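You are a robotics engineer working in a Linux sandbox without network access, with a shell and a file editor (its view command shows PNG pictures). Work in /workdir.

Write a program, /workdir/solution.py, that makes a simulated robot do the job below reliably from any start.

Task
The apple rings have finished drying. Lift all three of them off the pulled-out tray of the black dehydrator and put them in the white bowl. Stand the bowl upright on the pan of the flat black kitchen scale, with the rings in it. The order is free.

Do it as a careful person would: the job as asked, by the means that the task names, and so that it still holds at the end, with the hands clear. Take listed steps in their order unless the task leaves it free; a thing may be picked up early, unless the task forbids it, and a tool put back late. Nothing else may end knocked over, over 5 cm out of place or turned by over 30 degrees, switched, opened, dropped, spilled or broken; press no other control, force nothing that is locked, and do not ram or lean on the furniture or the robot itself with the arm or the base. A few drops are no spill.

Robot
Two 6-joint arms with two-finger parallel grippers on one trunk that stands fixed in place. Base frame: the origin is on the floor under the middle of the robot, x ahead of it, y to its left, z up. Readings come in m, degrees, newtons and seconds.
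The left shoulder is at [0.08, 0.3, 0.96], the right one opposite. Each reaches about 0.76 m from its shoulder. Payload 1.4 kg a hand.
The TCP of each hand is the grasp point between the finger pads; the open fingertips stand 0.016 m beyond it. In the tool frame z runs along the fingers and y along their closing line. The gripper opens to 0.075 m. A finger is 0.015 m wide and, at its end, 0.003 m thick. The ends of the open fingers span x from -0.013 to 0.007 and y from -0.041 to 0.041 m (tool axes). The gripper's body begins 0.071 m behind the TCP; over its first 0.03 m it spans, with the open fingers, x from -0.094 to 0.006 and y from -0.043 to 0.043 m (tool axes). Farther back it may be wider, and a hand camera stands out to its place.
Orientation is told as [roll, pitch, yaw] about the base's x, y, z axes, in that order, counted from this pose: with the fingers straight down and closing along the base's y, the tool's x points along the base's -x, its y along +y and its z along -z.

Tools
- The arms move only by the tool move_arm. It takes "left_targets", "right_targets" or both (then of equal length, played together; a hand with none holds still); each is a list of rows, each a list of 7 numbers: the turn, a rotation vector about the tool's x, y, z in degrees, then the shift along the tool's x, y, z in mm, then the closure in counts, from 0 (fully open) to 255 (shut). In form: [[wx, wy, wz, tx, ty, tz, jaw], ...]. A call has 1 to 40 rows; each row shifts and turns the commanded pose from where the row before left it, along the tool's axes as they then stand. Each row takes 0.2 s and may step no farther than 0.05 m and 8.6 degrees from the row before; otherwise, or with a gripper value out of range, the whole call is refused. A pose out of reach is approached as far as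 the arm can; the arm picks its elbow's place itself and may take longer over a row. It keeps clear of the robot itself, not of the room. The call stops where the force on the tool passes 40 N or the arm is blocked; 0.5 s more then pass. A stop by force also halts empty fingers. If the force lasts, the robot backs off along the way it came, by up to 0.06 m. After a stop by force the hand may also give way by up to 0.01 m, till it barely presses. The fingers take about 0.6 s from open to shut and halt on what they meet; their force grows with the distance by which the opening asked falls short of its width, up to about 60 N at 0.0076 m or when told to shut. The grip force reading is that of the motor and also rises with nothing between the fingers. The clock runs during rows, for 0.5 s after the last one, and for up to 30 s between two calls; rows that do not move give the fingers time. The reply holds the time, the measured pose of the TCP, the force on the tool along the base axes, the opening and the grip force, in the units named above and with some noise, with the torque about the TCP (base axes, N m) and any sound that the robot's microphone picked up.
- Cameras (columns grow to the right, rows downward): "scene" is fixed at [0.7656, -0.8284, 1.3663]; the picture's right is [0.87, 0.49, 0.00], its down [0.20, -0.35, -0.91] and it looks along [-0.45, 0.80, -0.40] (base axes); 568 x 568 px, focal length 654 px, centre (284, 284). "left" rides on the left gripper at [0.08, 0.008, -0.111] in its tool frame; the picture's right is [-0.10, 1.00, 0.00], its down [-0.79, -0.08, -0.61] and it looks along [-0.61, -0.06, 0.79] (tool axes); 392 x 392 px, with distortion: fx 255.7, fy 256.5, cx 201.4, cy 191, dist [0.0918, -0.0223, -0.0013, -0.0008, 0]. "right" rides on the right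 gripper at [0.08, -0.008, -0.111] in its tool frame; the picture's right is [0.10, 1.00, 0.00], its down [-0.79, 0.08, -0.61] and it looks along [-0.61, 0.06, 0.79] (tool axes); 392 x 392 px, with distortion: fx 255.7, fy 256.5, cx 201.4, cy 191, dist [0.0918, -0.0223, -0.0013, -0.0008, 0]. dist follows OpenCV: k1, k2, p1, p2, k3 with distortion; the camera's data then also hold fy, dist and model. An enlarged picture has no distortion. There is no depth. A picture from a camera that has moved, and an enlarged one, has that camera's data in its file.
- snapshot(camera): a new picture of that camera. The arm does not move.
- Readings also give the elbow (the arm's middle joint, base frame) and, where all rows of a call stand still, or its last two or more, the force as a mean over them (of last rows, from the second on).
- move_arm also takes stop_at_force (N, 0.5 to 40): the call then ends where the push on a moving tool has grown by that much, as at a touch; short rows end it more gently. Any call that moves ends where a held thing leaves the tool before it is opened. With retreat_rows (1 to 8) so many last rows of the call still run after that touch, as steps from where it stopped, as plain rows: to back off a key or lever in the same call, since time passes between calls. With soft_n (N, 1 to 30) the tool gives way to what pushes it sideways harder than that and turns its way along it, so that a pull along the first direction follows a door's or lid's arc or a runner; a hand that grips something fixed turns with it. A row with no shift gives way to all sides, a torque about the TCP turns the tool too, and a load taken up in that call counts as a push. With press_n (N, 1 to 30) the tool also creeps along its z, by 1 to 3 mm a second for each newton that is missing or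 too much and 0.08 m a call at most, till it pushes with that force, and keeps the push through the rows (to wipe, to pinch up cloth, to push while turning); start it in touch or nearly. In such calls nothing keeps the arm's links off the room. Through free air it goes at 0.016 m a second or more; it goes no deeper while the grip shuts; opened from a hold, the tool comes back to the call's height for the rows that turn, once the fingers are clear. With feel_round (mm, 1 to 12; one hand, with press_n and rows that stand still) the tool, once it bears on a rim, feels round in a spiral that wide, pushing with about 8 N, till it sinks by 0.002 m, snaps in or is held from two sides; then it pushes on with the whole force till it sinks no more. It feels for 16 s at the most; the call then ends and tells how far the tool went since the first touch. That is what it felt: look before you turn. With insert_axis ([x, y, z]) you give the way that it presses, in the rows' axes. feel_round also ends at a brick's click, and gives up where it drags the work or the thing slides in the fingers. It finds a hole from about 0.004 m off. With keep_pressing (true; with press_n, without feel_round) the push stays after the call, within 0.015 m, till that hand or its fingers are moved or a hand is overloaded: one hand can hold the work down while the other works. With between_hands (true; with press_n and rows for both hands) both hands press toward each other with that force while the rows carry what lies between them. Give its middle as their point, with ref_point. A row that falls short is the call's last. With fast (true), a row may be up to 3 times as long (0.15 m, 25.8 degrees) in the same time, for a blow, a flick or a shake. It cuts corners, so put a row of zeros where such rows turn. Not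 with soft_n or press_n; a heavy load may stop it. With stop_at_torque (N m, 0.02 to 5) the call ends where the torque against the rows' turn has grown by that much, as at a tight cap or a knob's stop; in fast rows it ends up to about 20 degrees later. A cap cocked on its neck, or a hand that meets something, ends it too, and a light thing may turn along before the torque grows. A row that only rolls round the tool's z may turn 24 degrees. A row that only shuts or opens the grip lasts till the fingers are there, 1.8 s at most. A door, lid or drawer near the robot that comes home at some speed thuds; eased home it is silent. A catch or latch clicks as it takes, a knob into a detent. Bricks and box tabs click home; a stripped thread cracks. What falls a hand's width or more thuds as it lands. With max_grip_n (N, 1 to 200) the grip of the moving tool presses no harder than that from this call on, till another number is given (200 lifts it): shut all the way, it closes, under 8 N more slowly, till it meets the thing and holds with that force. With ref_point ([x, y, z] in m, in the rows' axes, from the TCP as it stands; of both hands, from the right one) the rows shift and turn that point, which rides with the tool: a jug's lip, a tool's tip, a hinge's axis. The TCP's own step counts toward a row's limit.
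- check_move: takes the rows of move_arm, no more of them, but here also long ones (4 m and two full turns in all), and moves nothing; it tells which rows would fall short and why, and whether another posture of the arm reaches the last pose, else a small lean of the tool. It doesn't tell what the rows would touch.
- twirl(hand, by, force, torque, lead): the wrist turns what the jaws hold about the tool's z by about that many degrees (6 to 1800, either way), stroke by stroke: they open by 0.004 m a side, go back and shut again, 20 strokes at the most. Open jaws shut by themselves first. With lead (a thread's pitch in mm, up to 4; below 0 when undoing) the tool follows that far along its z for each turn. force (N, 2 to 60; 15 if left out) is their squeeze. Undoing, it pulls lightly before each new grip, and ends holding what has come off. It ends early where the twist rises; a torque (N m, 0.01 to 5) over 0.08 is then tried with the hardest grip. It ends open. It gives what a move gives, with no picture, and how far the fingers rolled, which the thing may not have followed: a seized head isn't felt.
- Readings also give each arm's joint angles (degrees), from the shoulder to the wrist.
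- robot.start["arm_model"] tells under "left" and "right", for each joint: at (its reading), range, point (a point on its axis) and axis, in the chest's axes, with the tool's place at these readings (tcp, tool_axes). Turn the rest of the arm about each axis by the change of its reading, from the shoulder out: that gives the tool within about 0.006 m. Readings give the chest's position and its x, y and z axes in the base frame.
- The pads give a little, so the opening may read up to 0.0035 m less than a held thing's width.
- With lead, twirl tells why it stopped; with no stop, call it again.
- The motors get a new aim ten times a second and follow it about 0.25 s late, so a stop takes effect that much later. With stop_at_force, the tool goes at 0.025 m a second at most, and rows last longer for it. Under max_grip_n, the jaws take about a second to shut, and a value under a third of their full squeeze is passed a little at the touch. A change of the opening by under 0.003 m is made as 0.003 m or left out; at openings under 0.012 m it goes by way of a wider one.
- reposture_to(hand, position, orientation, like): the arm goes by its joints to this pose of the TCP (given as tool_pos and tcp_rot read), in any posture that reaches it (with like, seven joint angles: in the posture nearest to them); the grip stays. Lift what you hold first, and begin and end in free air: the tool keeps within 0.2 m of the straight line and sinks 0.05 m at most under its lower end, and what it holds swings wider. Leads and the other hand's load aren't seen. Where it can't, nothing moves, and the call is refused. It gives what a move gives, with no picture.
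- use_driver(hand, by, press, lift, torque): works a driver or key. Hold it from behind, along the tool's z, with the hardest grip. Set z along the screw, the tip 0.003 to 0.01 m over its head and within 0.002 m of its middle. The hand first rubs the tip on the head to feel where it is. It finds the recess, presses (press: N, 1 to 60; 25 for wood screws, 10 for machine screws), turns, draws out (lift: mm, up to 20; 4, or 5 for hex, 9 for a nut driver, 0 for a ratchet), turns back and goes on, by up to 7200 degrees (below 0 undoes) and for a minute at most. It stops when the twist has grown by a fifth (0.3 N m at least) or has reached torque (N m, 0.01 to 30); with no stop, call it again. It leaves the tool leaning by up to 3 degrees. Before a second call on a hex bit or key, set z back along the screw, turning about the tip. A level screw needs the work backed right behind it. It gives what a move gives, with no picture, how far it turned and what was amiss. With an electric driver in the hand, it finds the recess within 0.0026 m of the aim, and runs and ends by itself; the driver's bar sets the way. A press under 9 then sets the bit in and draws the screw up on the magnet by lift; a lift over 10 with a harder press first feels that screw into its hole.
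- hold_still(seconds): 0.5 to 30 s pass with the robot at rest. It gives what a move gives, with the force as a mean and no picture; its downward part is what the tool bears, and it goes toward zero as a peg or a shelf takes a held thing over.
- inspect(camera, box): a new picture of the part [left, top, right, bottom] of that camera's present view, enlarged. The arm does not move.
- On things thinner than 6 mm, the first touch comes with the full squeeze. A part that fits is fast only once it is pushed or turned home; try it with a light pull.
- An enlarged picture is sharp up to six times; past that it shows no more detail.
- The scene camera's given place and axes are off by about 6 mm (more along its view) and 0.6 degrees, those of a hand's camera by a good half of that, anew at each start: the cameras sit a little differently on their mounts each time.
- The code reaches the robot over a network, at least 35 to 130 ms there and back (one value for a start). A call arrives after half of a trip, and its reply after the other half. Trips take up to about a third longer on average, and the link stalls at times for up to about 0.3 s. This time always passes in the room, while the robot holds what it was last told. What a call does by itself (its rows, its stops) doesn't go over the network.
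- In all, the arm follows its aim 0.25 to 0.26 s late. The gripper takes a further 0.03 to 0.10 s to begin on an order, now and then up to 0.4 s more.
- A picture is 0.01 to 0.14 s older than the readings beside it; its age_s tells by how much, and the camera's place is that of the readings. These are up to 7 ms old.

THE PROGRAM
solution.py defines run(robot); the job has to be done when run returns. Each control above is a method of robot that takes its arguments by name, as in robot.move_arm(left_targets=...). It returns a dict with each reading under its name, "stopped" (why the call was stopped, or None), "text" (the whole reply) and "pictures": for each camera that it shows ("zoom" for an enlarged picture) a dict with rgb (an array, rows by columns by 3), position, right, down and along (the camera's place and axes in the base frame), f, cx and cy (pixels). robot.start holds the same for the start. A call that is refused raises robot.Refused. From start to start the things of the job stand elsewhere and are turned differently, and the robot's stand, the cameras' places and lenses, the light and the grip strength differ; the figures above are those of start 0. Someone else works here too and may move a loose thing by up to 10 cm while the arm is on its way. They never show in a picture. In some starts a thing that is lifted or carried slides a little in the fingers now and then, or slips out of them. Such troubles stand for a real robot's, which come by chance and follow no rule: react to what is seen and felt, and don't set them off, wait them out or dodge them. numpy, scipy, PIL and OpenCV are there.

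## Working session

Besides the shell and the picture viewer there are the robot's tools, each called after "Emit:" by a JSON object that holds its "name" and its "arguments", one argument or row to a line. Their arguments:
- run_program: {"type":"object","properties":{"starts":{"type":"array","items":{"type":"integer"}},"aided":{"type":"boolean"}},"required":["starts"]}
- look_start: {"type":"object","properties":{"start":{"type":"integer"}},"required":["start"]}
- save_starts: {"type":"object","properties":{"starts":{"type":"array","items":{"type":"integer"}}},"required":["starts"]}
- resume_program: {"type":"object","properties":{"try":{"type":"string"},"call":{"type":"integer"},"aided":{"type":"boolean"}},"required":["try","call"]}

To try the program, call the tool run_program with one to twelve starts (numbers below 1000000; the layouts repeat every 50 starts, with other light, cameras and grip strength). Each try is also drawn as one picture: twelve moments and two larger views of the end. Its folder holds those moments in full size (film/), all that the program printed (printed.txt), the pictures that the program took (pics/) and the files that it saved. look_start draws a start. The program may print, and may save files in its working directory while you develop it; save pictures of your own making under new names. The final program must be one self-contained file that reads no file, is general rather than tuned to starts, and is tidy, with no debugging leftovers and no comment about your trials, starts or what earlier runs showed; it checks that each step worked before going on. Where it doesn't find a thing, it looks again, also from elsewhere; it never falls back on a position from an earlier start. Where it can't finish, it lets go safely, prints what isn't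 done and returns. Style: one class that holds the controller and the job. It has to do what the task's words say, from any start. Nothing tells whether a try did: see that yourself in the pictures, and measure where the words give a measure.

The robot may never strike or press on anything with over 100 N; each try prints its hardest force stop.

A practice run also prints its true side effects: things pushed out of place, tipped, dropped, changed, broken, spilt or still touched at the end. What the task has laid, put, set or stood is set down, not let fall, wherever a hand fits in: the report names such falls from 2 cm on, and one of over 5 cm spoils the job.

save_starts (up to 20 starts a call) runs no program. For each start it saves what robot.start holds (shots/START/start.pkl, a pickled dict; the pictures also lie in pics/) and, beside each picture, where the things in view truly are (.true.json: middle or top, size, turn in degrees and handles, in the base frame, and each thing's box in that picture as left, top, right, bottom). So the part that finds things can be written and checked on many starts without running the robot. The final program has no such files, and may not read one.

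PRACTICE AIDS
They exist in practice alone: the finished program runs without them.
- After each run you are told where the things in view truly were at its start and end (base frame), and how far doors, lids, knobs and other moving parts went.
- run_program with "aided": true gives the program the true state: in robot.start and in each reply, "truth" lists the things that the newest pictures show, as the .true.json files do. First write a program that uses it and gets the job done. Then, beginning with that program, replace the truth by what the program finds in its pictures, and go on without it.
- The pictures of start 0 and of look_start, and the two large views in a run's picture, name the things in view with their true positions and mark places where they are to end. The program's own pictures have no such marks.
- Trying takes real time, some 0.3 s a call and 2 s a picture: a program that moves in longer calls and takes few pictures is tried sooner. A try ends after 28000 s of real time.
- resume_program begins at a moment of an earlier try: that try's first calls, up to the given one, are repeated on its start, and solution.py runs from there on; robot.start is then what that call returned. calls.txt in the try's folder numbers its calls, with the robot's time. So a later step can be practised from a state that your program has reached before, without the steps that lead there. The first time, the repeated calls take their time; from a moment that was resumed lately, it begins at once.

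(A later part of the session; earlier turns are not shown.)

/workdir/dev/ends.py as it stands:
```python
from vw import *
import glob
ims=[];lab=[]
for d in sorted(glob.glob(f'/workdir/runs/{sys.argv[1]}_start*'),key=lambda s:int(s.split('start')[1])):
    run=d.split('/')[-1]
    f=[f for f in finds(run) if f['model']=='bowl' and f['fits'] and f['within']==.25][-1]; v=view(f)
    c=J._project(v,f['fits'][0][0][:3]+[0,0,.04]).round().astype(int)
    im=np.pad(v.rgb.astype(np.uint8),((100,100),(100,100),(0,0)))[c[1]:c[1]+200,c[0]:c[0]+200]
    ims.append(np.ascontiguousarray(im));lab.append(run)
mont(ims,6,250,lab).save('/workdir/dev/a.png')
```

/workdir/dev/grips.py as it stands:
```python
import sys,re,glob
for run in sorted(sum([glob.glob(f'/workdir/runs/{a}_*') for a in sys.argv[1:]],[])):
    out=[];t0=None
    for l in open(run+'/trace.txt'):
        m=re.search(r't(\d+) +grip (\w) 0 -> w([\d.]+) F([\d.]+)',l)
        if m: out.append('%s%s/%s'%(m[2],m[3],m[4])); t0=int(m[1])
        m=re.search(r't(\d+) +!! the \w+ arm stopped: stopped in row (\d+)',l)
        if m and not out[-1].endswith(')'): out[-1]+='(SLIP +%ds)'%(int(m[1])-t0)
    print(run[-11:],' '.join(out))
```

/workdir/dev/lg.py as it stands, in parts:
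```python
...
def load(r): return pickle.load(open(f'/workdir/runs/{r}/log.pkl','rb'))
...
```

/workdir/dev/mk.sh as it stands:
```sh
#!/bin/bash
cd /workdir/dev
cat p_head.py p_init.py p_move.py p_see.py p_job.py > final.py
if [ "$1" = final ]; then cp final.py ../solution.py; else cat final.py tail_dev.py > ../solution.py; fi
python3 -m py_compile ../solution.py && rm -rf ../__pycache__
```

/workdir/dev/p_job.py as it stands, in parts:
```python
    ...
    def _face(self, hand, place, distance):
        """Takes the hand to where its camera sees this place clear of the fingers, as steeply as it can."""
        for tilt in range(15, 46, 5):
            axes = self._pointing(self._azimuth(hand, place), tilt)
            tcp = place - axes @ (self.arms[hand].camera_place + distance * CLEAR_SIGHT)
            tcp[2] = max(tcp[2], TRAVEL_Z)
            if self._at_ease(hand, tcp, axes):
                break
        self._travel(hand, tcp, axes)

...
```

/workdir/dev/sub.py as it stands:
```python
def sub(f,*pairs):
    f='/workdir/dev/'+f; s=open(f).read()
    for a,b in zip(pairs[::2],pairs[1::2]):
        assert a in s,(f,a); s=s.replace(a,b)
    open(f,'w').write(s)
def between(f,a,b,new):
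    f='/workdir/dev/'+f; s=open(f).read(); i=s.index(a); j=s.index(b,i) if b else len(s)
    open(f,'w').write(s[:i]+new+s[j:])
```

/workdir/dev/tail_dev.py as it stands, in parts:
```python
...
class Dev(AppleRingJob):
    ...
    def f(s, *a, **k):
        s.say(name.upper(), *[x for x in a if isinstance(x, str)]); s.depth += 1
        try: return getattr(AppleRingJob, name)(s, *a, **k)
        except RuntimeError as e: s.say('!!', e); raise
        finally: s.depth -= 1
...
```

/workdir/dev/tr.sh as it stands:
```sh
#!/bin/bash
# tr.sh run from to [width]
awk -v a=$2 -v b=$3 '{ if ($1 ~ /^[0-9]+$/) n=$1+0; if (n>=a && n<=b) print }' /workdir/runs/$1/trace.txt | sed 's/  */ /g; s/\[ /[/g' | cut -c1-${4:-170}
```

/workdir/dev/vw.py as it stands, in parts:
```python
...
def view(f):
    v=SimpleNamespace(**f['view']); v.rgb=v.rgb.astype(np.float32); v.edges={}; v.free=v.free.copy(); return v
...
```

Emit:
{"name": "run_program", "arguments": {
  "starts": [84,85,86,87,88,89,100,101,103,110,112,113],
  "aided": true
}}

```text
start 84: the program ran to its end; ended at 278 s after 190 calls; force stops 0; side effects: none; picture: runs/016_start84/film.png
truly, at the start (base frame, m): apple ring middle [0.54, 0.195, 0.931], turned -90.0 degrees; apple ring middle [0.54, 0.3, 0.931], turned -90.0 degrees; apple ring middle [0.525, 0.11, 0.931], turned -90.0 degrees; used dish middle [0.516, -0.104, 0.944], turned -92.0 degrees; kitchen scale pan top [0.548, -0.28, 0.928], turned -90.0 degrees; kitchen scale tare button middle [0.444, -0.335, 0.929], slid to -0.0 (shut 0.0, open 0.002); kitchen scale middle [0.53, -0.28, 0.919], turned -90.0 degrees; top left unit drawer middle [0.608, 0.43, 0.781], slid to 0.0 (shut 0.0, open 0.475); bottom drying tray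 middle [0.657, 0.2, 0.931], turned -180.0 degrees; second left unit drawer middle [0.608, 0.43, 0.637], slid to -0.0 (shut 0.0, open 0.475); right middle cupboard door middle [0.409, -0.495, 0.511], turned to 0.0 degrees (shut 0.0, open 108.0)
truly, at the end (base frame, m): apple ring middle [0.573, -0.281, 0.951], turned -110.0 degrees; apple ring middle [0.56, -0.285, 0.945], turned -145.0 degrees; used dish middle [0.56, -0.282, 0.962], turned -127.0 degrees; kitchen scale pan top [0.548, -0.28, 0.928], turned -90.0 degrees; kitchen scale tare button middle [0.444, -0.335, 0.929], slid to -0.0 (shut 0.0, open 0.002); kitchen scale middle [0.53, -0.28, 0.919], turned -90.0 degrees; bottom drying tray middle [0.658, 0.2, 0.931], turned -180.0 degrees
truly, parts that move: kitchen scale tare button slides from 0 (shut) to 2 (open) mm: -0 at the start, -0 to -0 on the way, -0 at the end; top left unit drawer slides from 0 (shut) to 475 (open) mm: 0 at the start, 0 to 0 on the way, 0 at the end; second left unit drawer slides from 0 (shut) to 475 (open) mm: -0 at the start, -0 to -0 on the way, -0 at the end; right middle cupboard door turns from 0 (shut) to 108 (open) degrees: 0 at the start, 0 to 0 on the way, 0 at the end; dehydrator door turns from 0 (shut) to 192 (open) degrees: 192 at the start, 192 to 192 on the way, 192 at the end
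Trying again, as the left arm stopped: stopped in row 3 (left hand): the held thing left the tool; the commanded pose is now the measured one.
Trying again, as the left arm stopped: stopped in row 5 (left hand): the held thing left the tool; the commanded pose is now the measured one.
Trying again, as the fingers did not come down round the ring.
calls 190 pics 47 t 274.4 cal [True, True]

start 85: the program ran to its end; ended at 230 s after 161 calls; force stops 0; side effects: none; picture: runs/016_start85/film.png
truly, at the start (base frame, m): apple ring middle [0.54, 0.145, 0.931], turned -90.0 degrees; apple ring middle [0.54, 0.25, 0.931], turned -90.0 degrees; apple ring middle [0.525, 0.06, 0.931], turned -90.0 degrees; used dish middle [0.525, -0.141, 0.944], turned 89.0 degrees; kitchen scale pan top [0.548, -0.33, 0.928], turned -90.0 degrees; kitchen scale tare button middle [0.444, -0.385, 0.929], slid to -0.0 (shut 0.0, open 0.002); kitchen scale middle [0.53, -0.33, 0.919], turned -90.0 degrees; top left unit drawer middle [0.608, 0.38, 0.781], slid to 0.0 (shut 0.0, open 0.475); bottom drying tray middle [0.657, 0.15, 0.931], turned -180.0 degrees; second left unit drawer middle [0.608, 0.38, 0.637], slid to -0.0 (shut 0.0, open 0.475); cutting board middle [0.68, 0.525, 0.917], turned -87.0 degrees; left middle cupboard door middle [0.409, -0.095, 0.511], turned to 0.0 degrees (shut 0.0, open 108.0)
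truly, at the end (base frame, m): apple ring middle [0.561, -0.338, 0.945], turned -152.0 degrees; used dish top [0.56, -0.334, 0.936], turned 52.0 degrees; apple ring middle [0.562, -0.347, 0.951], turned -153.0 degrees; apple ring middle [0.56, -0.334, 0.939], turned -152.0 degrees; used dish middle [0.56, -0.334, 0.962], turned 52.0 degrees; kitchen scale pan top [0.548, -0.33, 0.928], turned -90.0 degrees; kitchen scale tare button middle [0.444, -0.385, 0.929], slid to -0.0 (shut 0.0, open 0.002); kitchen scale middle [0.53, -0.33, 0.919], turned -90.0 degrees; bottom drying tray middle [0.657, 0.15, 0.931], turned -180.0 degrees
truly, parts that move: kitchen scale tare button slides from 0 (shut) to 2 (open) mm: -0 at the start, -0 to -0 on the way, -0 at the end; top left unit drawer slides from 0 (shut) to 475 (open) mm: 0 at the start, 0 to 0 on the way, 0 at the end; second left unit drawer slides from 0 (shut) to 475 (open) mm: -0 at the start, -0 to -0 on the way, -0 at the end; left middle cupboard door turns from 0 (shut) to 108 (open) degrees: 0 at the start, 0 to 0 on the way, 0 at the end; dehydrator door turns from 0 (shut) to 192 (open) degrees: 192 at the start, 192 to 192 on the way, 192 at the end
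calls 161 pics 44 t 226.8 cal [True, True]

start 86: the program ran to its end; ended at 257 s after 167 calls; force stops 0; side effects: none; picture: runs/016_start86/film.png
truly, at the start (base frame, m): apple ring middle [0.54, 0.195, 0.931], turned -90.0 degrees; apple ring middle [0.54, 0.3, 0.931], turned -90.0 degrees; apple ring middle [0.525, 0.11, 0.931], turned -90.0 degrees; used dish middle [0.458, -0.094, 0.944], turned -96.0 degrees; kitchen scale pan top [0.548, -0.28, 0.928], turned -90.0 degrees; kitchen scale tare button middle [0.444, -0.335, 0.929], slid to -0.0 (shut 0.0, open 0.002); kitchen scale middle [0.53, -0.28, 0.919], turned -90.0 degrees; top left unit drawer middle [0.608, 0.43, 0.781], slid to 0.0 (shut 0.0, open 0.475); bottom drying tray middle [0.657, 0.2, 0.931], turned -180.0 degrees; second left unit drawer middle [0.608, 0.43, 0.637], slid to -0.0 (shut 0.0, open 0.475); right middle cupboard door middle [0.409, -0.495, 0.511], turned to 0.0 degrees (shut 0.0, open 108.0)
truly, at the end (base frame, m): apple ring middle [0.559, -0.277, 0.945], turned -153.0 degrees; used dish top [0.556, -0.279, 0.936], turned -133.0 degrees; apple ring middle [0.561, -0.277, 0.951], turned 162.0 degrees; apple ring middle [0.558, -0.28, 0.939], turned -150.0 degrees; used dish middle [0.556, -0.279, 0.962], turned -133.0 degrees; kitchen scale tare button middle [0.444, -0.335, 0.929], slid to -0.0 (shut 0.0, open 0.002); kitchen scale middle [0.53, -0.28, 0.919], turned -90.0 degrees; bottom drying tray middle [0.657, 0.2, 0.931], turned -180.0 degrees
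truly, parts that move: kitchen scale tare button slides from 0 (shut) to 2 (open) mm: -0 at the start, -0 to -0 on the way, -0 at the end; top left unit drawer slides from 0 (shut) to 475 (open) mm: 0 at the start, 0 to 0 on the way, 0 at the end; second left unit drawer slides from 0 (shut) to 475 (open) mm: -0 at the start, -0 to -0 on the way, -0 at the end; right middle cupboard door turns from 0 (shut) to 108 (open) degrees: 0 at the start, 0 to 0 on the way, 0 at the end; dehydrator door turns from 0 (shut) to 192 (open) degrees: 192 at the start, 192 to 192 on the way, 192 at the end; left middle cupboard door turns from 0 (shut) to 108 (open) degrees: 0 at the start, 0 to 0 on the way, 0 at the end
Trying again, as the left arm stopped: stopped in row 10 (left hand): the held thing left the tool; the commanded pose is now the measured one.
Trying again, as the right arm stopped: stopped in row 6 (right hand): the held thing left the tool; the commanded pose is now the measured one.
calls 167 pics 47 t 253.7 cal [True, True]

start 87: the program ran to its end; ended at 241 s after 155 calls; force stops 0; side effects: none; picture: runs/016_start87/film.png
truly, at the start (base frame, m): apple ring middle [0.54, 0.195, 0.931], turned -90.0 degrees; apple ring middle [0.54, 0.3, 0.931], turned -90.0 degrees; apple ring middle [0.525, 0.11, 0.931], turned -90.0 degrees; used dish middle [0.534, -0.091, 0.944], turned 4.0 degrees; kitchen scale pan top [0.548, -0.28, 0.928], turned -90.0 degrees; kitchen scale tare button middle [0.444, -0.335, 0.929], slid to -0.0 (shut 0.0, open 0.002); kitchen scale middle [0.53, -0.28, 0.919], turned -90.0 degrees; top left unit drawer middle [0.608, 0.43, 0.781], slid to 0.0 (shut 0.0, open 0.475); bottom drying tray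 middle [0.657, 0.2, 0.931], turned -180.0 degrees; second left unit drawer middle [0.608, 0.43, 0.637], slid to -0.0 (shut 0.0, open 0.475); right middle cupboard door middle [0.409, -0.495, 0.511], turned to 0.0 degrees (shut 0.0, open 108.0)
truly, at the end (base frame, m): apple ring middle [0.557, -0.282, 0.945], turned -148.0 degrees; used dish top [0.557, -0.276, 0.936], turned -32.0 degrees; apple ring middle [0.556, -0.281, 0.951], turned -171.0 degrees; apple ring middle [0.556, -0.277, 0.939], turned -146.0 degrees; used dish middle [0.557, -0.276, 0.962], turned -32.0 degrees; kitchen scale tare button middle [0.444, -0.335, 0.929], slid to -0.0 (shut 0.0, open 0.002); kitchen scale middle [0.53, -0.28, 0.919], turned -90.0 degrees; bottom drying tray middle [0.657, 0.2, 0.931], turned -180.0 degrees; dehydrator door middle [0.697, 0.2, 1.243], turned to 192.0 degrees (shut 0.0, open 192.0)
truly, parts that move: kitchen scale tare button slides from 0 (shut) to 2 (open) mm: -0 at the start, -0 to -0 on the way, -0 at the end; top left unit drawer slides from 0 (shut) to 475 (open) mm: 0 at the start, 0 to 0 on the way, 0 at the end; second left unit drawer slides from 0 (shut) to 475 (open) mm: -0 at the start, -0 to -0 on the way, -0 at the end; right middle cupboard door turns from 0 (shut) to 108 (open) degrees: 0 at the start, 0 to 0 on the way, 0 at the end; dehydrator door turns from 0 (shut) to 192 (open) degrees: 192 at the start, 192 to 192 on the way, 192 at the end; left middle cupboard door turns from 0 (shut) to 108 (open) degrees: 0 at the start, 0 to 0 on the way, 0 at the end
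calls 155 pics 42 t 240.6 cal [True, True]

start 88: the program ran to its end; ended at 248 s after 158 calls; force stops 0; side effects: none; picture: runs/016_start88/film.png
truly, at the start (base frame, m): apple ring middle [0.59, 0.195, 0.931], turned -90.0 degrees; apple ring middle [0.59, 0.3, 0.931], turned -90.0 degrees; apple ring middle [0.575, 0.11, 0.931], turned -90.0 degrees; used dish middle [0.575, -0.105, 0.944], turned -89.0 degrees; kitchen scale pan top [0.598, -0.28, 0.928], turned -90.0 degrees; kitchen scale tare button middle [0.494, -0.335, 0.929], slid to -0.0 (shut 0.0, open 0.002); kitchen scale middle [0.58, -0.28, 0.919], turned -90.0 degrees; top left unit drawer middle [0.658, 0.43, 0.781], slid to 0.0 (shut 0.0, open 0.475); bottom drying tray middle [0.707, 0.2, 0.931], turned -180.0 degrees; right middle cupboard door middle [0.459, -0.495, 0.511], turned to 0.0 degrees (shut 0.0, open 108.0)
truly, at the end (base frame, m): apple ring middle [0.605, -0.284, 0.939], turned -139.0 degrees; apple ring middle [0.603, -0.289, 0.951], turned -165.0 degrees; apple ring middle [0.606, -0.288, 0.945], turned -143.0 degrees; used dish middle [0.604, -0.283, 0.962], turned -123.0 degrees; kitchen scale tare button middle [0.494, -0.335, 0.929], slid to -0.0 (shut 0.0, open 0.002); kitchen scale middle [0.58, -0.28, 0.919], turned -90.0 degrees; bottom drying tray middle [0.707, 0.2, 0.931], turned -180.0 degrees
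truly, parts that move: kitchen scale tare button slides from 0 (shut) to 2 (open) mm: -0 at the start, -0 to -0 on the way, -0 at the end; top left unit drawer slides from 0 (shut) to 475 (open) mm: 0 at the start, 0 to 0 on the way, 0 at the end; right middle cupboard door turns from 0 (shut) to 108 (open) degrees: 0 at the start, 0 to 0 on the way, 0 at the end; dehydrator door turns from 0 (shut) to 192 (open) degrees: 192 at the start, 192 to 192 on the way, 192 at the end; left middle cupboard door turns from 0 (shut) to 108 (open) degrees: 0 at the start, 0 to 0 on the way, 0 at the end; second left unit drawer slides from 0 (shut) to 475 (open) mm: -0 at the start, -0 to -0 on the way, -0 at the end
calls 158 pics 41 t 243.5 cal [True, True]

start 89: the program ran to its end; ended at 265 s after 173 calls; force stops 0; side effects: none; picture: runs/016_start89/film.png
truly, at the start (base frame, m): apple ring middle [0.54, 0.195, 0.931], turned -90.0 degrees; apple ring middle [0.54, 0.3, 0.931], turned -90.0 degrees; apple ring middle [0.525, 0.11, 0.931], turned -90.0 degrees; used dish middle [0.539, -0.093, 0.944], turned 3.0 degrees; kitchen scale tare button middle [0.444, -0.335, 0.929], slid to -0.0 (shut 0.0, open 0.002); kitchen scale middle [0.53, -0.28, 0.919], turned -90.0 degrees; top left unit drawer middle [0.608, 0.43, 0.781], slid to 0.0 (shut 0.0, open 0.475); bottom drying tray middle [0.657, 0.2, 0.931], turned -180.0 degrees; second left unit drawer middle [0.608, 0.43, 0.637], slid to -0.0 (shut 0.0, open 0.475); right middle cupboard door middle [0.409, -0.495, 0.511], turned to 0.0 degrees (shut 0.0, open 108.0)
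truly, at the end (base frame, m): apple ring middle [0.559, -0.28, 0.945], turned -149.0 degrees; used dish top [0.556, -0.278, 0.936], turned -33.0 degrees; apple ring middle [0.559, -0.287, 0.951], turned 168.0 degrees; apple ring middle [0.556, -0.279, 0.939], turned -145.0 degrees; used dish middle [0.556, -0.278, 0.962], turned -33.0 degrees; kitchen scale pan top [0.548, -0.28, 0.928], turned -90.0 degrees; kitchen scale tare button middle [0.444, -0.335, 0.929], slid to -0.0 (shut 0.0, open 0.002); kitchen scale middle [0.53, -0.28, 0.919], turned -90.0 degrees; bottom drying tray middle [0.657, 0.2, 0.931], turned -180.0 degrees
truly, parts that move: kitchen scale tare button slides from 0 (shut) to 2 (open) mm: -0 at the start, -0 to -0 on the way, -0 at the end; top left unit drawer slides from 0 (shut) to 475 (open) mm: 0 at the start, 0 to 0 on the way, 0 at the end; second left unit drawer slides from 0 (shut) to 475 (open) mm: -0 at the start, -0 to -0 on the way, -0 at the end; right middle cupboard door turns from 0 (shut) to 108 (open) degrees: 0 at the start, 0 to 0 on the way, 0 at the end; dehydrator door turns from 0 (shut) to 192 (open) degrees: 192 at the start, 192 to 192 on the way, 192 at the end; left middle cupboard door turns from 0 (shut) to 108 (open) degrees: 0 at the start, 0 to 0 on the way, 0 at the end
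Trying again, as the left arm stopped: stopped in row 3 (left hand): the held thing left the tool; the commanded pose is now the measured one.
calls 173 pics 49 t 261.8 cal [True, True]

start 100: the program ran to its end; ended at 254 s after 181 calls; force stops 0; side effects: none; picture: runs/016_start100/film.png
truly, at the start (base frame, m): apple ring middle [0.49, 0.145, 0.931], turned -90.0 degrees; apple ring middle [0.49, 0.25, 0.931], turned -90.0 degrees; apple ring middle [0.475, 0.06, 0.931], turned -90.0 degrees; used dish middle [0.503, -0.146, 0.944], turned 178.0 degrees; kitchen scale pan top [0.498, -0.33, 0.928], turned -90.0 degrees; kitchen scale tare button middle [0.394, -0.385, 0.929], slid to -0.0 (shut 0.0, open 0.002); kitchen scale middle [0.48, -0.33, 0.919], turned -90.0 degrees; bottom drying tray middle [0.607, 0.15, 0.931], turned -180.0 degrees; top left unit drawer middle [0.558, 0.38, 0.781], slid to 0.0 (shut 0.0, open 0.475); cutting board middle [0.63, 0.525, 0.917], turned -87.0 degrees; dehydrator door middle [0.647, 0.15, 1.243], turned to 192.0 degrees (shut 0.0, open 192.0)
truly, at the end (base frame, m): apple ring middle [0.508, -0.339, 0.945], turned -154.0 degrees; used dish top [0.508, -0.334, 0.936], turned 131.0 degrees; apple ring middle [0.508, -0.333, 0.951], turned -170.0 degrees; apple ring middle [0.507, -0.334, 0.939], turned -154.0 degrees; used dish middle [0.508, -0.334, 0.962], turned 131.0 degrees; kitchen scale tare button middle [0.394, -0.385, 0.929], slid to -0.0 (shut 0.0, open 0.002); kitchen scale middle [0.48, -0.33, 0.919], turned -90.0 degrees; bottom drying tray middle [0.607, 0.15, 0.931], turned -180.0 degrees; dehydrator door middle [0.647, 0.15, 1.243], turned to 192.0 degrees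 (shut 0.0, open 192.0); cutting board middle [0.63, 0.525, 0.917], turned -87.0 degrees
truly, parts that move: kitchen scale tare button slides from 0 (shut) to 2 (open) mm: -0 at the start, -0 to -0 on the way, -0 at the end; top left unit drawer slides from 0 (shut) to 475 (open) mm: 0 at the start, 0 to 0 on the way, 0 at the end; dehydrator door turns from 0 (shut) to 192 (open) degrees: 192 at the start, 192 to 192 on the way, 192 at the end; left middle cupboard door turns from 0 (shut) to 108 (open) degrees: 0 at the start, 0 to 0 on the way, 0 at the end; second left unit drawer slides from 0 (shut) to 475 (open) mm: -0 at the start, -0 to -0 on the way, -0 at the end
Trying again, as the right arm stopped: stopped in row 5 (right hand): the held thing left the tool; the commanded pose is now the measured one.
calls 181 pics 48 t 253.5 cal [True, True]

start 101: the program ran to its end; ended at 202 s after 128 calls; force stops 0; side effects: none; picture: runs/016_start101/film.png
truly, at the start (base frame, m): apple ring middle [0.54, 0.195, 0.931], turned -90.0 degrees; apple ring middle [0.54, 0.3, 0.931], turned -90.0 degrees; apple ring middle [0.525, 0.11, 0.931], turned -90.0 degrees; used dish middle [0.473, -0.097, 0.944], turned 93.0 degrees; kitchen scale pan top [0.548, -0.28, 0.928], turned -90.0 degrees; kitchen scale tare button middle [0.444, -0.335, 0.929], slid to -0.0 (shut 0.0, open 0.002); kitchen scale middle [0.53, -0.28, 0.919], turned -90.0 degrees; top left unit drawer middle [0.608, 0.43, 0.781], slid to 0.0 (shut 0.0, open 0.475); bottom drying tray middle [0.657, 0.2, 0.931], turned -180.0 degrees; second left unit drawer middle [0.608, 0.43, 0.637], slid to -0.0 (shut 0.0, open 0.475); right middle cupboard door middle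 [0.409, -0.495, 0.511], turned to 0.0 degrees (shut 0.0, open 108.0)
truly, at the end (base frame, m): apple ring middle [0.557, -0.281, 0.945], turned -141.0 degrees; used dish top [0.557, -0.277, 0.936], turned 60.0 degrees; apple ring middle [0.559, -0.28, 0.951], turned -164.0 degrees; apple ring middle [0.556, -0.277, 0.939], turned -145.0 degrees; used dish middle [0.557, -0.277, 0.962], turned 60.0 degrees; kitchen scale tare button middle [0.444, -0.335, 0.929], slid to -0.0 (shut 0.0, open 0.002); kitchen scale middle [0.53, -0.28, 0.919], turned -90.0 degrees; bottom drying tray middle [0.657, 0.2, 0.931], turned -180.0 degrees
truly, parts that move: kitchen scale tare button slides from 0 (shut) to 2 (open) mm: -0 at the start, -0 to -0 on the way, -0 at the end; top left unit drawer slides from 0 (shut) to 475 (open) mm: 0 at the start, 0 to 0 on the way, 0 at the end; second left unit drawer slides from 0 (shut) to 475 (open) mm: -0 at the start, -0 to -0 on the way, -0 at the end; right middle cupboard door turns from 0 (shut) to 108 (open) degrees: 0 at the start, 0 to 0 on the way, 0 at the end; dehydrator door turns from 0 (shut) to 192 (open) degrees: 192 at the start, 192 to 192 on the way, 192 at the end; left middle cupboard door turns from 0 (shut) to 108 (open) degrees: 0 at the start, 0 to 0 on the way, 0 at the end
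calls 128 pics 33 t 197.8 cal [True, True]

start 103: the program ran to its end; ended at 237 s after 158 calls; force stops 0; side effects: none; picture: runs/016_start103/film.png
truly, at the start (base frame, m): apple ring middle [0.54, 0.195, 0.931], turned -90.0 degrees; apple ring middle [0.54, 0.3, 0.931], turned -90.0 degrees; apple ring middle [0.525, 0.11, 0.931], turned -90.0 degrees; used dish middle [0.481, -0.1, 0.944], turned 7.0 degrees; kitchen scale pan top [0.548, -0.28, 0.928], turned -90.0 degrees; kitchen scale tare button middle [0.444, -0.335, 0.929], slid to -0.0 (shut 0.0, open 0.002); kitchen scale middle [0.53, -0.28, 0.919], turned -90.0 degrees; top left unit drawer middle [0.608, 0.43, 0.781], slid to 0.0 (shut 0.0, open 0.475); bottom drying tray middle [0.657, 0.2, 0.931], turned -180.0 degrees; second left unit drawer middle [0.608, 0.43, 0.637], slid to -0.0 (shut 0.0, open 0.475); right middle cupboard door middle [0.409, -0.495, 0.511], turned to 0.0 degrees (shut 0.0, open 108.0)
truly, at the end (base frame, m): apple ring middle [0.557, -0.279, 0.945], turned -139.0 degrees; used dish top [0.554, -0.281, 0.936], turned -22.0 degrees; apple ring middle [0.564, -0.28, 0.951], turned -160.0 degrees; apple ring middle [0.554, -0.279, 0.939], turned -148.0 degrees; used dish middle [0.554, -0.281, 0.962], turned -22.0 degrees; kitchen scale pan top [0.548, -0.28, 0.928], turned -90.0 degrees; kitchen scale tare button middle [0.444, -0.335, 0.929], slid to -0.0 (shut 0.0, open 0.002); kitchen scale middle [0.53, -0.28, 0.919], turned -90.0 degrees; bottom drying tray middle [0.657, 0.2, 0.931], turned -180.0 degrees; dehydrator door middle [0.697, 0.2, 1.243], turned to 192.0 degrees (shut 0.0, open 192.0)
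truly, parts that move: kitchen scale tare button slides from 0 (shut) to 2 (open) mm: -0 at the start, -0 to -0 on the way, -0 at the end; top left unit drawer slides from 0 (shut) to 475 (open) mm: 0 at the start, 0 to 0 on the way, 0 at the end; second left unit drawer slides from 0 (shut) to 475 (open) mm: -0 at the start, -0 to -0 on the way, -0 at the end; right middle cupboard door turns from 0 (shut) to 108 (open) degrees: 0 at the start, 0 to 0 on the way, 0 at the end; dehydrator door turns from 0 (shut) to 192 (open) degrees: 192 at the start, 192 to 192 on the way, 192 at the end; left middle cupboard door turns from 0 (shut) to 108 (open) degrees: 0 at the start, 0 to 0 on the way, 0 at the end
Trying again, as the right arm stopped: stopped in row 3 (right hand): the held thing left the tool; the commanded pose is now the measured one.
calls 158 pics 44 t 233.1 cal [True, True]

start 110: the program ran to its end; ended at 270 s after 182 calls; force stops 0; side effects: none; picture: runs/016_start110/film.png
truly, at the start (base frame, m): apple ring middle [0.59, 0.145, 0.931], turned -90.0 degrees; apple ring middle [0.59, 0.25, 0.931], turned -90.0 degrees; apple ring middle [0.575, 0.06, 0.931], turned -90.0 degrees; used dish middle [0.545, -0.141, 0.944], turned -88.0 degrees; kitchen scale pan top [0.598, -0.33, 0.928], turned -90.0 degrees; kitchen scale tare button middle [0.494, -0.385, 0.929], slid to -0.0 (shut 0.0, open 0.002); kitchen scale middle [0.58, -0.33, 0.919], turned -90.0 degrees; top left unit drawer middle [0.658, 0.38, 0.781], slid to 0.0 (shut 0.0, open 0.475); bottom drying tray middle [0.707, 0.15, 0.931], turned -180.0 degrees; second left unit drawer middle [0.658, 0.38, 0.637], slid to -0.0 (shut 0.0, open 0.475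)
truly, at the end (base frame, m): apple ring middle [0.61, -0.335, 0.945], turned -146.0 degrees; apple ring middle [0.61, -0.342, 0.951], turned -164.0 degrees; used dish middle [0.61, -0.331, 0.962], turned -121.0 degrees; kitchen scale pan top [0.598, -0.33, 0.928], turned -90.0 degrees; kitchen scale tare button middle [0.494, -0.385, 0.929], slid to -0.0 (shut 0.0, open 0.002); kitchen scale middle [0.58, -0.33, 0.919], turned -90.0 degrees
truly, parts that move: kitchen scale tare button slides from 0 (shut) to 2 (open) mm: -0 at the start, -0 to -0 on the way, -0 at the end; top left unit drawer slides from 0 (shut) to 475 (open) mm: 0 at the start, 0 to 0 on the way, 0 at the end; second left unit drawer slides from 0 (shut) to 475 (open) mm: -0 at the start, -0 to -0 on the way, -0 at the end; dehydrator door turns from 0 (shut) to 192 (open) degrees: 192 at the start, 192 to 192 on the way, 192 at the end; left middle cupboard door turns from 0 (shut) to 108 (open) degrees: 0 at the start, 0 to 0 on the way, 0 at the end
Trying again, as the left arm stopped: stopped in row 9 (left hand): the held thing left the tool; the commanded pose is now the measured one.
calls 182 pics 48 t 266.1 cal [True, True]

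start 112: the program ran to its end; ended at 228 s after 159 calls; force stops 0; side effects: none; picture: runs/016_start112/film.png
truly, at the start (base frame, m): apple ring middle [0.54, 0.145, 0.931], turned -90.0 degrees; used dish top [0.487, -0.151, 0.918], turned -3.0 degrees; apple ring middle [0.54, 0.25, 0.931], turned -90.0 degrees; apple ring middle [0.525, 0.06, 0.931], turned -90.0 degrees; used dish middle [0.487, -0.151, 0.944], turned -3.0 degrees; kitchen scale pan top [0.548, -0.33, 0.928], turned -90.0 degrees; kitchen scale tare button middle [0.444, -0.385, 0.929], slid to -0.0 (shut 0.0, open 0.002); kitchen scale middle [0.53, -0.33, 0.919], turned -90.0 degrees; top left unit drawer middle [0.608, 0.38, 0.781], slid to 0.0 (shut 0.0, open 0.475); bottom drying tray middle [0.657, 0.15, 0.931], turned -180.0 degrees; second left unit drawer middle [0.608, 0.38, 0.637], slid to -0.0 (shut 0.0, open 0.475); cutting board middle [0.68, 0.525, 0.917], turned -87.0 degrees; left middle cupboard door middle [0.409, -0.095, 0.511], turned to 0.0 degrees (shut 0.0, open 108.0)
truly, at the end (base frame, m): apple ring middle [0.559, -0.335, 0.945], turned -149.0 degrees; used dish top [0.557, -0.33, 0.936], turned -36.0 degrees; apple ring middle [0.559, -0.344, 0.951], turned -147.0 degrees; apple ring middle [0.558, -0.332, 0.939], turned -149.0 degrees; used dish middle [0.557, -0.33, 0.962], turned -36.0 degrees; kitchen scale tare button middle [0.444, -0.385, 0.929], slid to -0.0 (shut 0.0, open 0.002); kitchen scale middle [0.53, -0.33, 0.919], turned -90.0 degrees; bottom drying tray middle [0.657, 0.15, 0.931], turned -180.0 degrees
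truly, parts that move: kitchen scale tare button slides from 0 (shut) to 2 (open) mm: -0 at the start, -0 to -0 on the way, -0 at the end; top left unit drawer slides from 0 (shut) to 475 (open) mm: 0 at the start, 0 to 0 on the way, 0 at the end; second left unit drawer slides from 0 (shut) to 475 (open) mm: -0 at the start, -0 to -0 on the way, -0 at the end; left middle cupboard door turns from 0 (shut) to 108 (open) degrees: 0 at the start, 0 to 0 on the way, 0 at the end; dehydrator door turns from 0 (shut) to 192 (open) degrees: 192 at the start, 192 to 192 on the way, 192 at the end
calls 159 pics 42 t 223.8 cal [True, True]

start 113: the program ran to its end; ended at 260 s after 175 calls; force stops 0; side effects: none; picture: runs/016_start113/film.png
truly, at the start (base frame, m): apple ring middle [0.59, 0.245, 0.931], turned -90.0 degrees; apple ring middle [0.59, 0.35, 0.931], turned -90.0 degrees; apple ring middle [0.575, 0.16, 0.931], turned -90.0 degrees; used dish middle [0.62, -0.038, 0.944], turned -177.0 degrees; kitchen scale pan top [0.598, -0.23, 0.928], turned -90.0 degrees; kitchen scale tare button middle [0.494, -0.285, 0.929], slid to -0.0 (shut 0.0, open 0.002); kitchen scale middle [0.58, -0.23, 0.919], turned -90.0 degrees; bottom drying tray middle [0.707, 0.25, 0.931], turned -180.0 degrees; top left unit drawer middle [0.658, 0.48, 0.781], slid to 0.0 (shut 0.0, open 0.475); right middle cupboard door middle [0.459, -0.445, 0.511], turned to 0.0 degrees (shut 0.0, open 108.0)
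truly, at the end (base frame, m): apple ring middle [0.603, -0.23, 0.939], turned -135.0 degrees; used dish top [0.602, -0.228, 0.936], turned 155.0 degrees; apple ring middle [0.602, -0.228, 0.945], turned -163.0 degrees; apple ring middle [0.604, -0.24, 0.951], turned -134.0 degrees; used dish middle [0.602, -0.228, 0.962], turned 155.0 degrees; kitchen scale pan top [0.598, -0.23, 0.928], turned -90.0 degrees; kitchen scale tare button middle [0.494, -0.285, 0.929], slid to -0.0 (shut 0.0, open 0.002); kitchen scale middle [0.58, -0.23, 0.919], turned -90.0 degrees; bottom drying tray middle [0.707, 0.25, 0.931], turned 180.0 degrees
truly, parts that move: kitchen scale tare button slides from 0 (shut) to 2 (open) mm: -0 at the start, -0 to -0 on the way, -0 at the end; top left unit drawer slides from 0 (shut) to 475 (open) mm: 0 at the start, 0 to 0 on the way, 0 at the end; right middle cupboard door turns from 0 (shut) to 108 (open) degrees: 0 at the start, 0 to 0 on the way, 0 at the end; dehydrator door turns from 0 (shut) to 192 (open) degrees: 192 at the start, 192 to 192 on the way, 192 at the end; left middle cupboard door turns from 0 (shut) to 108 (open) degrees: 0 at the start, 0 to 0 on the way, 0 at the end; second left unit drawer slides from 0 (shut) to 475 (open) mm: -0 at the start, -0 to -0 on the way, -0 at the end
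calls 175 pics 42 t 256.0 cal [True, True]
```

```bash
cd /workdir/dev; python3 grips.py 016; cat slip.sh | tail -3; for s in 86 100 103; do echo == $s; grep -B7 "right hand): the held" ../runs/016_start$s/trace.txt | grep -v FIND | sed 's/  */ /g; s/\[ /[/g; s/left_tool.*right_tool_pos/right_tool_pos/' | cut -c1-260 | head -7; done; python3 ends.py 016
```

```text
16_start100 r11.2/29.5(SLIP +6s) r12.0/31.2 l58.5/4.6 l58.2/4.6 l63.6/2.7 r11.5/30.3
16_start101 l58.6/4.2 l59.2/3.1 l64.1/3.1 r12.8/32.1
16_start103 l57.6/5.9 l57.6/7.5 l63.6/3.4 r12.4/27.5(SLIP +7s) r12.4/27.2
16_start110 r11.1/34.2 l57.6/7.4 l59.3/2.8 l64.0/3.1(SLIP +5s) l64.0/4.0 r12.2/30.0
16_start112 r11.4/31.1 l58.5/5.8 l56.6/4.1 l58.1/7.4 r10.6/32.9
16_start113 r11.4/32.6 l59.7/2.6 l63.5/3.0 l59.3/3.7 r10.6/31.9
016_start84 l58.1/5.1(SLIP +5s) l59.1/3.1 l58.1/4.5 l63.7/4.1(SLIP +7s) r12.5/33.9 r58.4/5.4
016_start85 r11.9/30.9 l58.4/5.6 l58.2/5.8 l58.4/5.8 r12.0/30.7
016_start86 l58.3/6.0 l58.3/5.7 l63.6/3.8(SLIP +6s) l59.5/2.3 r10.6/31.0(SLIP +8s) r11.8/32.2
016_start87 r11.6/34.4 l57.8/8.7 l58.4/6.4 l64.0/5.2 r11.0/33.8
016_start88 r11.3/30.9 l56.3/5.7 l58.6/4.1 l63.6/3.8 r12.2/31.5
016_start89 l58.5/5.4 r11.0/29.5 l58.1/5.5 l63.8/4.3(SLIP +2s) l58.5/4.8 r11.8/32.2
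#!/bin/bash
# slip.sh run before after
for n in $(grep '!!' /workdir/runs/$1/trace.txt | awk '{print $1}' | uniq); do /workdir/dev/tr.sh $1 $((n-${2:-3})) $((n+${3:-9})) ${4:-150} | grep -v '!!.*stopped\|CLEAR_H\|grip . 75' | sed 's/TEXT.*sound/SOUND/'; echo ---; done
== 86
121 t176 go r [384.7 -133.2 1020.1] tilt20 n1 err [-0.4 -0.2 0.5] 0.3deg trail [-1.8 -0.4 3.9] w45.1
124 t179 go r [397.3 -129.3 970.6] tilt20 n2 err [0.2 -0.2 -0.3] 0.3deg trail [-2.3 0.9 -0.9] w45.1
125 t182 grip r 0 -> w10.6 F31.0
126 t182 HELD s0.70 foot [-5.9 53.2 74.1] tilt [-2.4 -3.7] ([0.461, -0.102, 0.946], 4)
129 t187 go r [393.2 -122.5 1001.7] tilt16 n3 err [0.8 -0. -4.2] 0.8deg trail [9.1 10.2 27.4] w10.6
130 t187 HELD s0.73 foot [-5.5 53.5 73.9] tilt [0.4 -0. ] ([0.459, -0.097, 0.969], 1)
 TEXT time: 190.0 | right_tool_pos: [0.4409, -0.1788, 1.0243] | right_tcp_rot: [21.9, 1.8, -73.4] | right_wrist_force: [0.2, -0.5, 0.2] | right_wrist_torque: [0.01, 0.0, -0.01] | right_grip_width: 0.0 | right_gripper_force: 1.2 | right_joint angles: [9.6, 9.1,
== 100
20 t34 go r [425.2 -172.6 1019.5] tilt20 n1 err [-0.6 -1.1 -0.6] 0.4deg trail [-0.8 0.5 2.7] w45.1
23 t38 go r [437.3 -168.8 967.1] tilt20 n2 err [-0.8 -0.3 -2.3] 0.2deg trail [-0.6 1. -2.2] w45.1
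24 t40 grip r 0 -> w11.2 F29.5
25 t40 HELD s0.74 foot [-5.9 52. 74.6] tilt [-2. -2.8] ([0.506, -0.153, 0.946], 3)
28 t44 go r [434. -161.9 983. ] tilt17 n3 err [-1. -0. -3.5] 0.9deg trail [12.4 7.6 18. ] w10.9
29 t44 HELD s0.74 foot [-6.5 51.7 74.4] tilt [0.7 0.9] ([0.503, -0.149, 0.956], 1)
 TEXT time: 46.0 | right_tool_pos: [0.3842, -0.143, 0.9976] | right_tcp_rot: [20.6, -2.4, -65.1] | right_wrist_force: [-0.6, 0.5, -0.6] | right_wrist_torque: [-0.03, 0.02, -0.05] | right_grip_width: 0.0 | right_gripper_force: 46.1 | right_joint angles: [18.9, 
== 103
106 t152 go r [404.2 -130.4 1015.7] tilt20 n1 err [0.4 -2.3 0. ] 0.8deg trail [-0.7 1.5 2.5] w44.8
109 t155 go r [413.7 -123.1 963.3] tilt20 n2 err [-0.1 0.7 -1.2] 0.2deg trail [-0.1 0.5 -4. ] w44.8
110 t158 grip r 0 -> w12.4 F27.5
111 t158 HELD s0.64 foot [-2.9 54.8 74.1] tilt [-2.5 -5. ] ([0.483, -0.105, 0.945], 2)
114 t162 go r [409.7 -118.1 1001.8] tilt15 n3 err [1.3 1.1 -4.3] 0.5deg trail [12.9 8.3 26.3] w12.4
115 t162 HELD s0.70 foot [-6.2 52.6 73.3] tilt [0.7 3.5] ([0.479, -0.1, 0.974], 4)
 TEXT time: 164.7 | right_tool_pos: [0.4218, -0.108, 1.0212] | right_tcp_rot: [21.5, -5.5, -63.9] | right_wrist_force: [-0.4, -0.7, 0.7] | right_wrist_torque: [0.0, -0.01, -0.01] | right_grip_width: 0.0 | right_gripper_force: 39.2 | right_joint angles: [23.5, 
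```

View /workdir/dev/a.png

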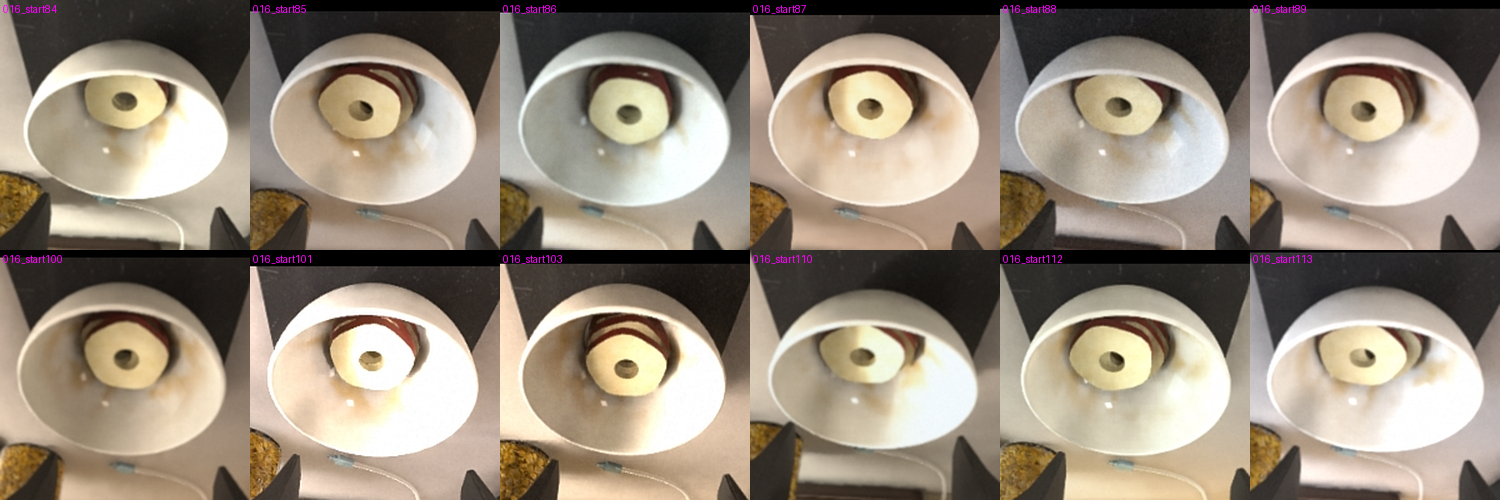

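```bash
cd /workdir/dev && ./mk.sh && awk 'length>120 {print FILENAME":"FNR": "length": "$0}' p_head.py p_init.py p_move.py p_see.py p_job.py; python3 - <<'E'
import re,ast
s=open('/workdir/dev/final.py').read()
for n in re.findall(r'^([A-Z_]+)(?:, ([A-Z_]+))? =',s,re.M):
    for k in n:
        if k and len(re.findall(r'\b'+k+r'\b',s))<2: print('unused',k)
for k in re.findall(r'def (\w+)',s):
    if len(re.findall(r'\b'+k+r'\b',s))<2: print('unused',k)
print(len(s.splitlines()),'lines'); print([l.strip() for l in s.splitlines() if '#' in l and '---' not in l])
E
python3 -m pyflakes final.py 2>&1 | head; grep -l . /dev/null; python3 - <<'E'
import sys,glob,pickle,numpy as np
for run in sorted(glob.glob('/workdir/runs/0*_start*/log.pkl')):
    if run.split('/')[3][:3] not in ('009','016'): continue
    try: F=pickle.load(open(run,'rb'))['finds']
    except Exception as e: continue
    P=np.array([t['centre'] for f in F for t in f['truth'] if t['name']=='kitchen scale' and 'centre' in t])
    if len(P) and np.ptp(P[:,:2],axis=0).max()>.01: print(run,'scale moved',np.ptp(P,axis=0))
E
```

```text
p_head.py:55: 121: GRIPPER_FOOTPRINT = np.array([[x, side * y, 0.0] for x, y in ((0.0, 0.043), (-0.03, 0.055), (-0.06, 0.06), (-0.14, 0.02))
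p_job.py:266: 122:         self.arms["right"].held = SimpleNamespace(name="bowl", place=place, axes=axes, width=(0.0015, 0.022), support=0.0)
p_job.py:290: 121:             held.foot, held.axis, held.support = (bowl.place - view.tcp) @ view.tool, bowl.axis @ view.tool, bowl.support
unused __init__
1062 lines
['# The workplace: the stretch of counter to search, and a height that clears what stands on it.', "# The things.  A ring's place is the middle of its upper face, the bowl's the middle", "# of its foot, the scale's the middle of its top.", "# The gripper, in tool axes.  Finger points are measured from the finger's inner face.", '# The arms: a posture with the elbow up, and the least bend that the elbow is to keep.', "# An outline takes poses (rows of x, y, z, two slopes of the thing's axis, further", '# values) and gives short segments, anticlockwise from above, and for each whether the', '# inside is lighter (1), darker (-1) or either (0), and whether it can be seen.']
python3.13: No module named pyflakes
```

```bash
cd /workdir/dev && python3 - <<'E'
from sub import *
between('p_head.py','GRIPPER_FOOTPRINT =','CLEAR_SIGHT','''GRIPPER_FOOTPRINT = np.array([[0.0, 0.043, 0.0], [0.0, -0.043, 0.0], [-0.03, 0.055, 0.0], [-0.03, -0.055, 0.0],
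                              [-0.06, 0.06, 0.0], [-0.06, -0.06, 0.0], [-0.14, 0.02, 0.0], [-0.14, -0.02, 0.0]])
''')
sub('p_head.py',"# The gripper, in tool axes.  Finger points are measured from the finger's inner face.",
"# The gripper, in tool axes.  Finger points are measured from the finger's inner face.\n# The footprint is what the tilted hand covers, seen from above with the fingertips at the origin.")
sub('p_job.py','''        self.arms["right"].held = SimpleNamespace(name="bowl", place=place, axes=axes, width=(0.0015, 0.022), support=0.0)
''','''        self.arms["right"].held = SimpleNamespace(
            name="bowl", place=place, axes=axes, width=(0.0015, 0.022), foot=None, axis=None, support=0.0)
''','''            held.foot, held.axis, held.support = (bowl.place - view.tcp) @ view.tool, bowl.axis @ view.tool, bowl.support
''','''            held.foot, held.axis = (bowl.place - view.tcp) @ view.tool, bowl.axis @ view.tool
            held.support = bowl.support
''')
E
./mk.sh; awk 'length>120' final.py
```

```text
(no output)
```

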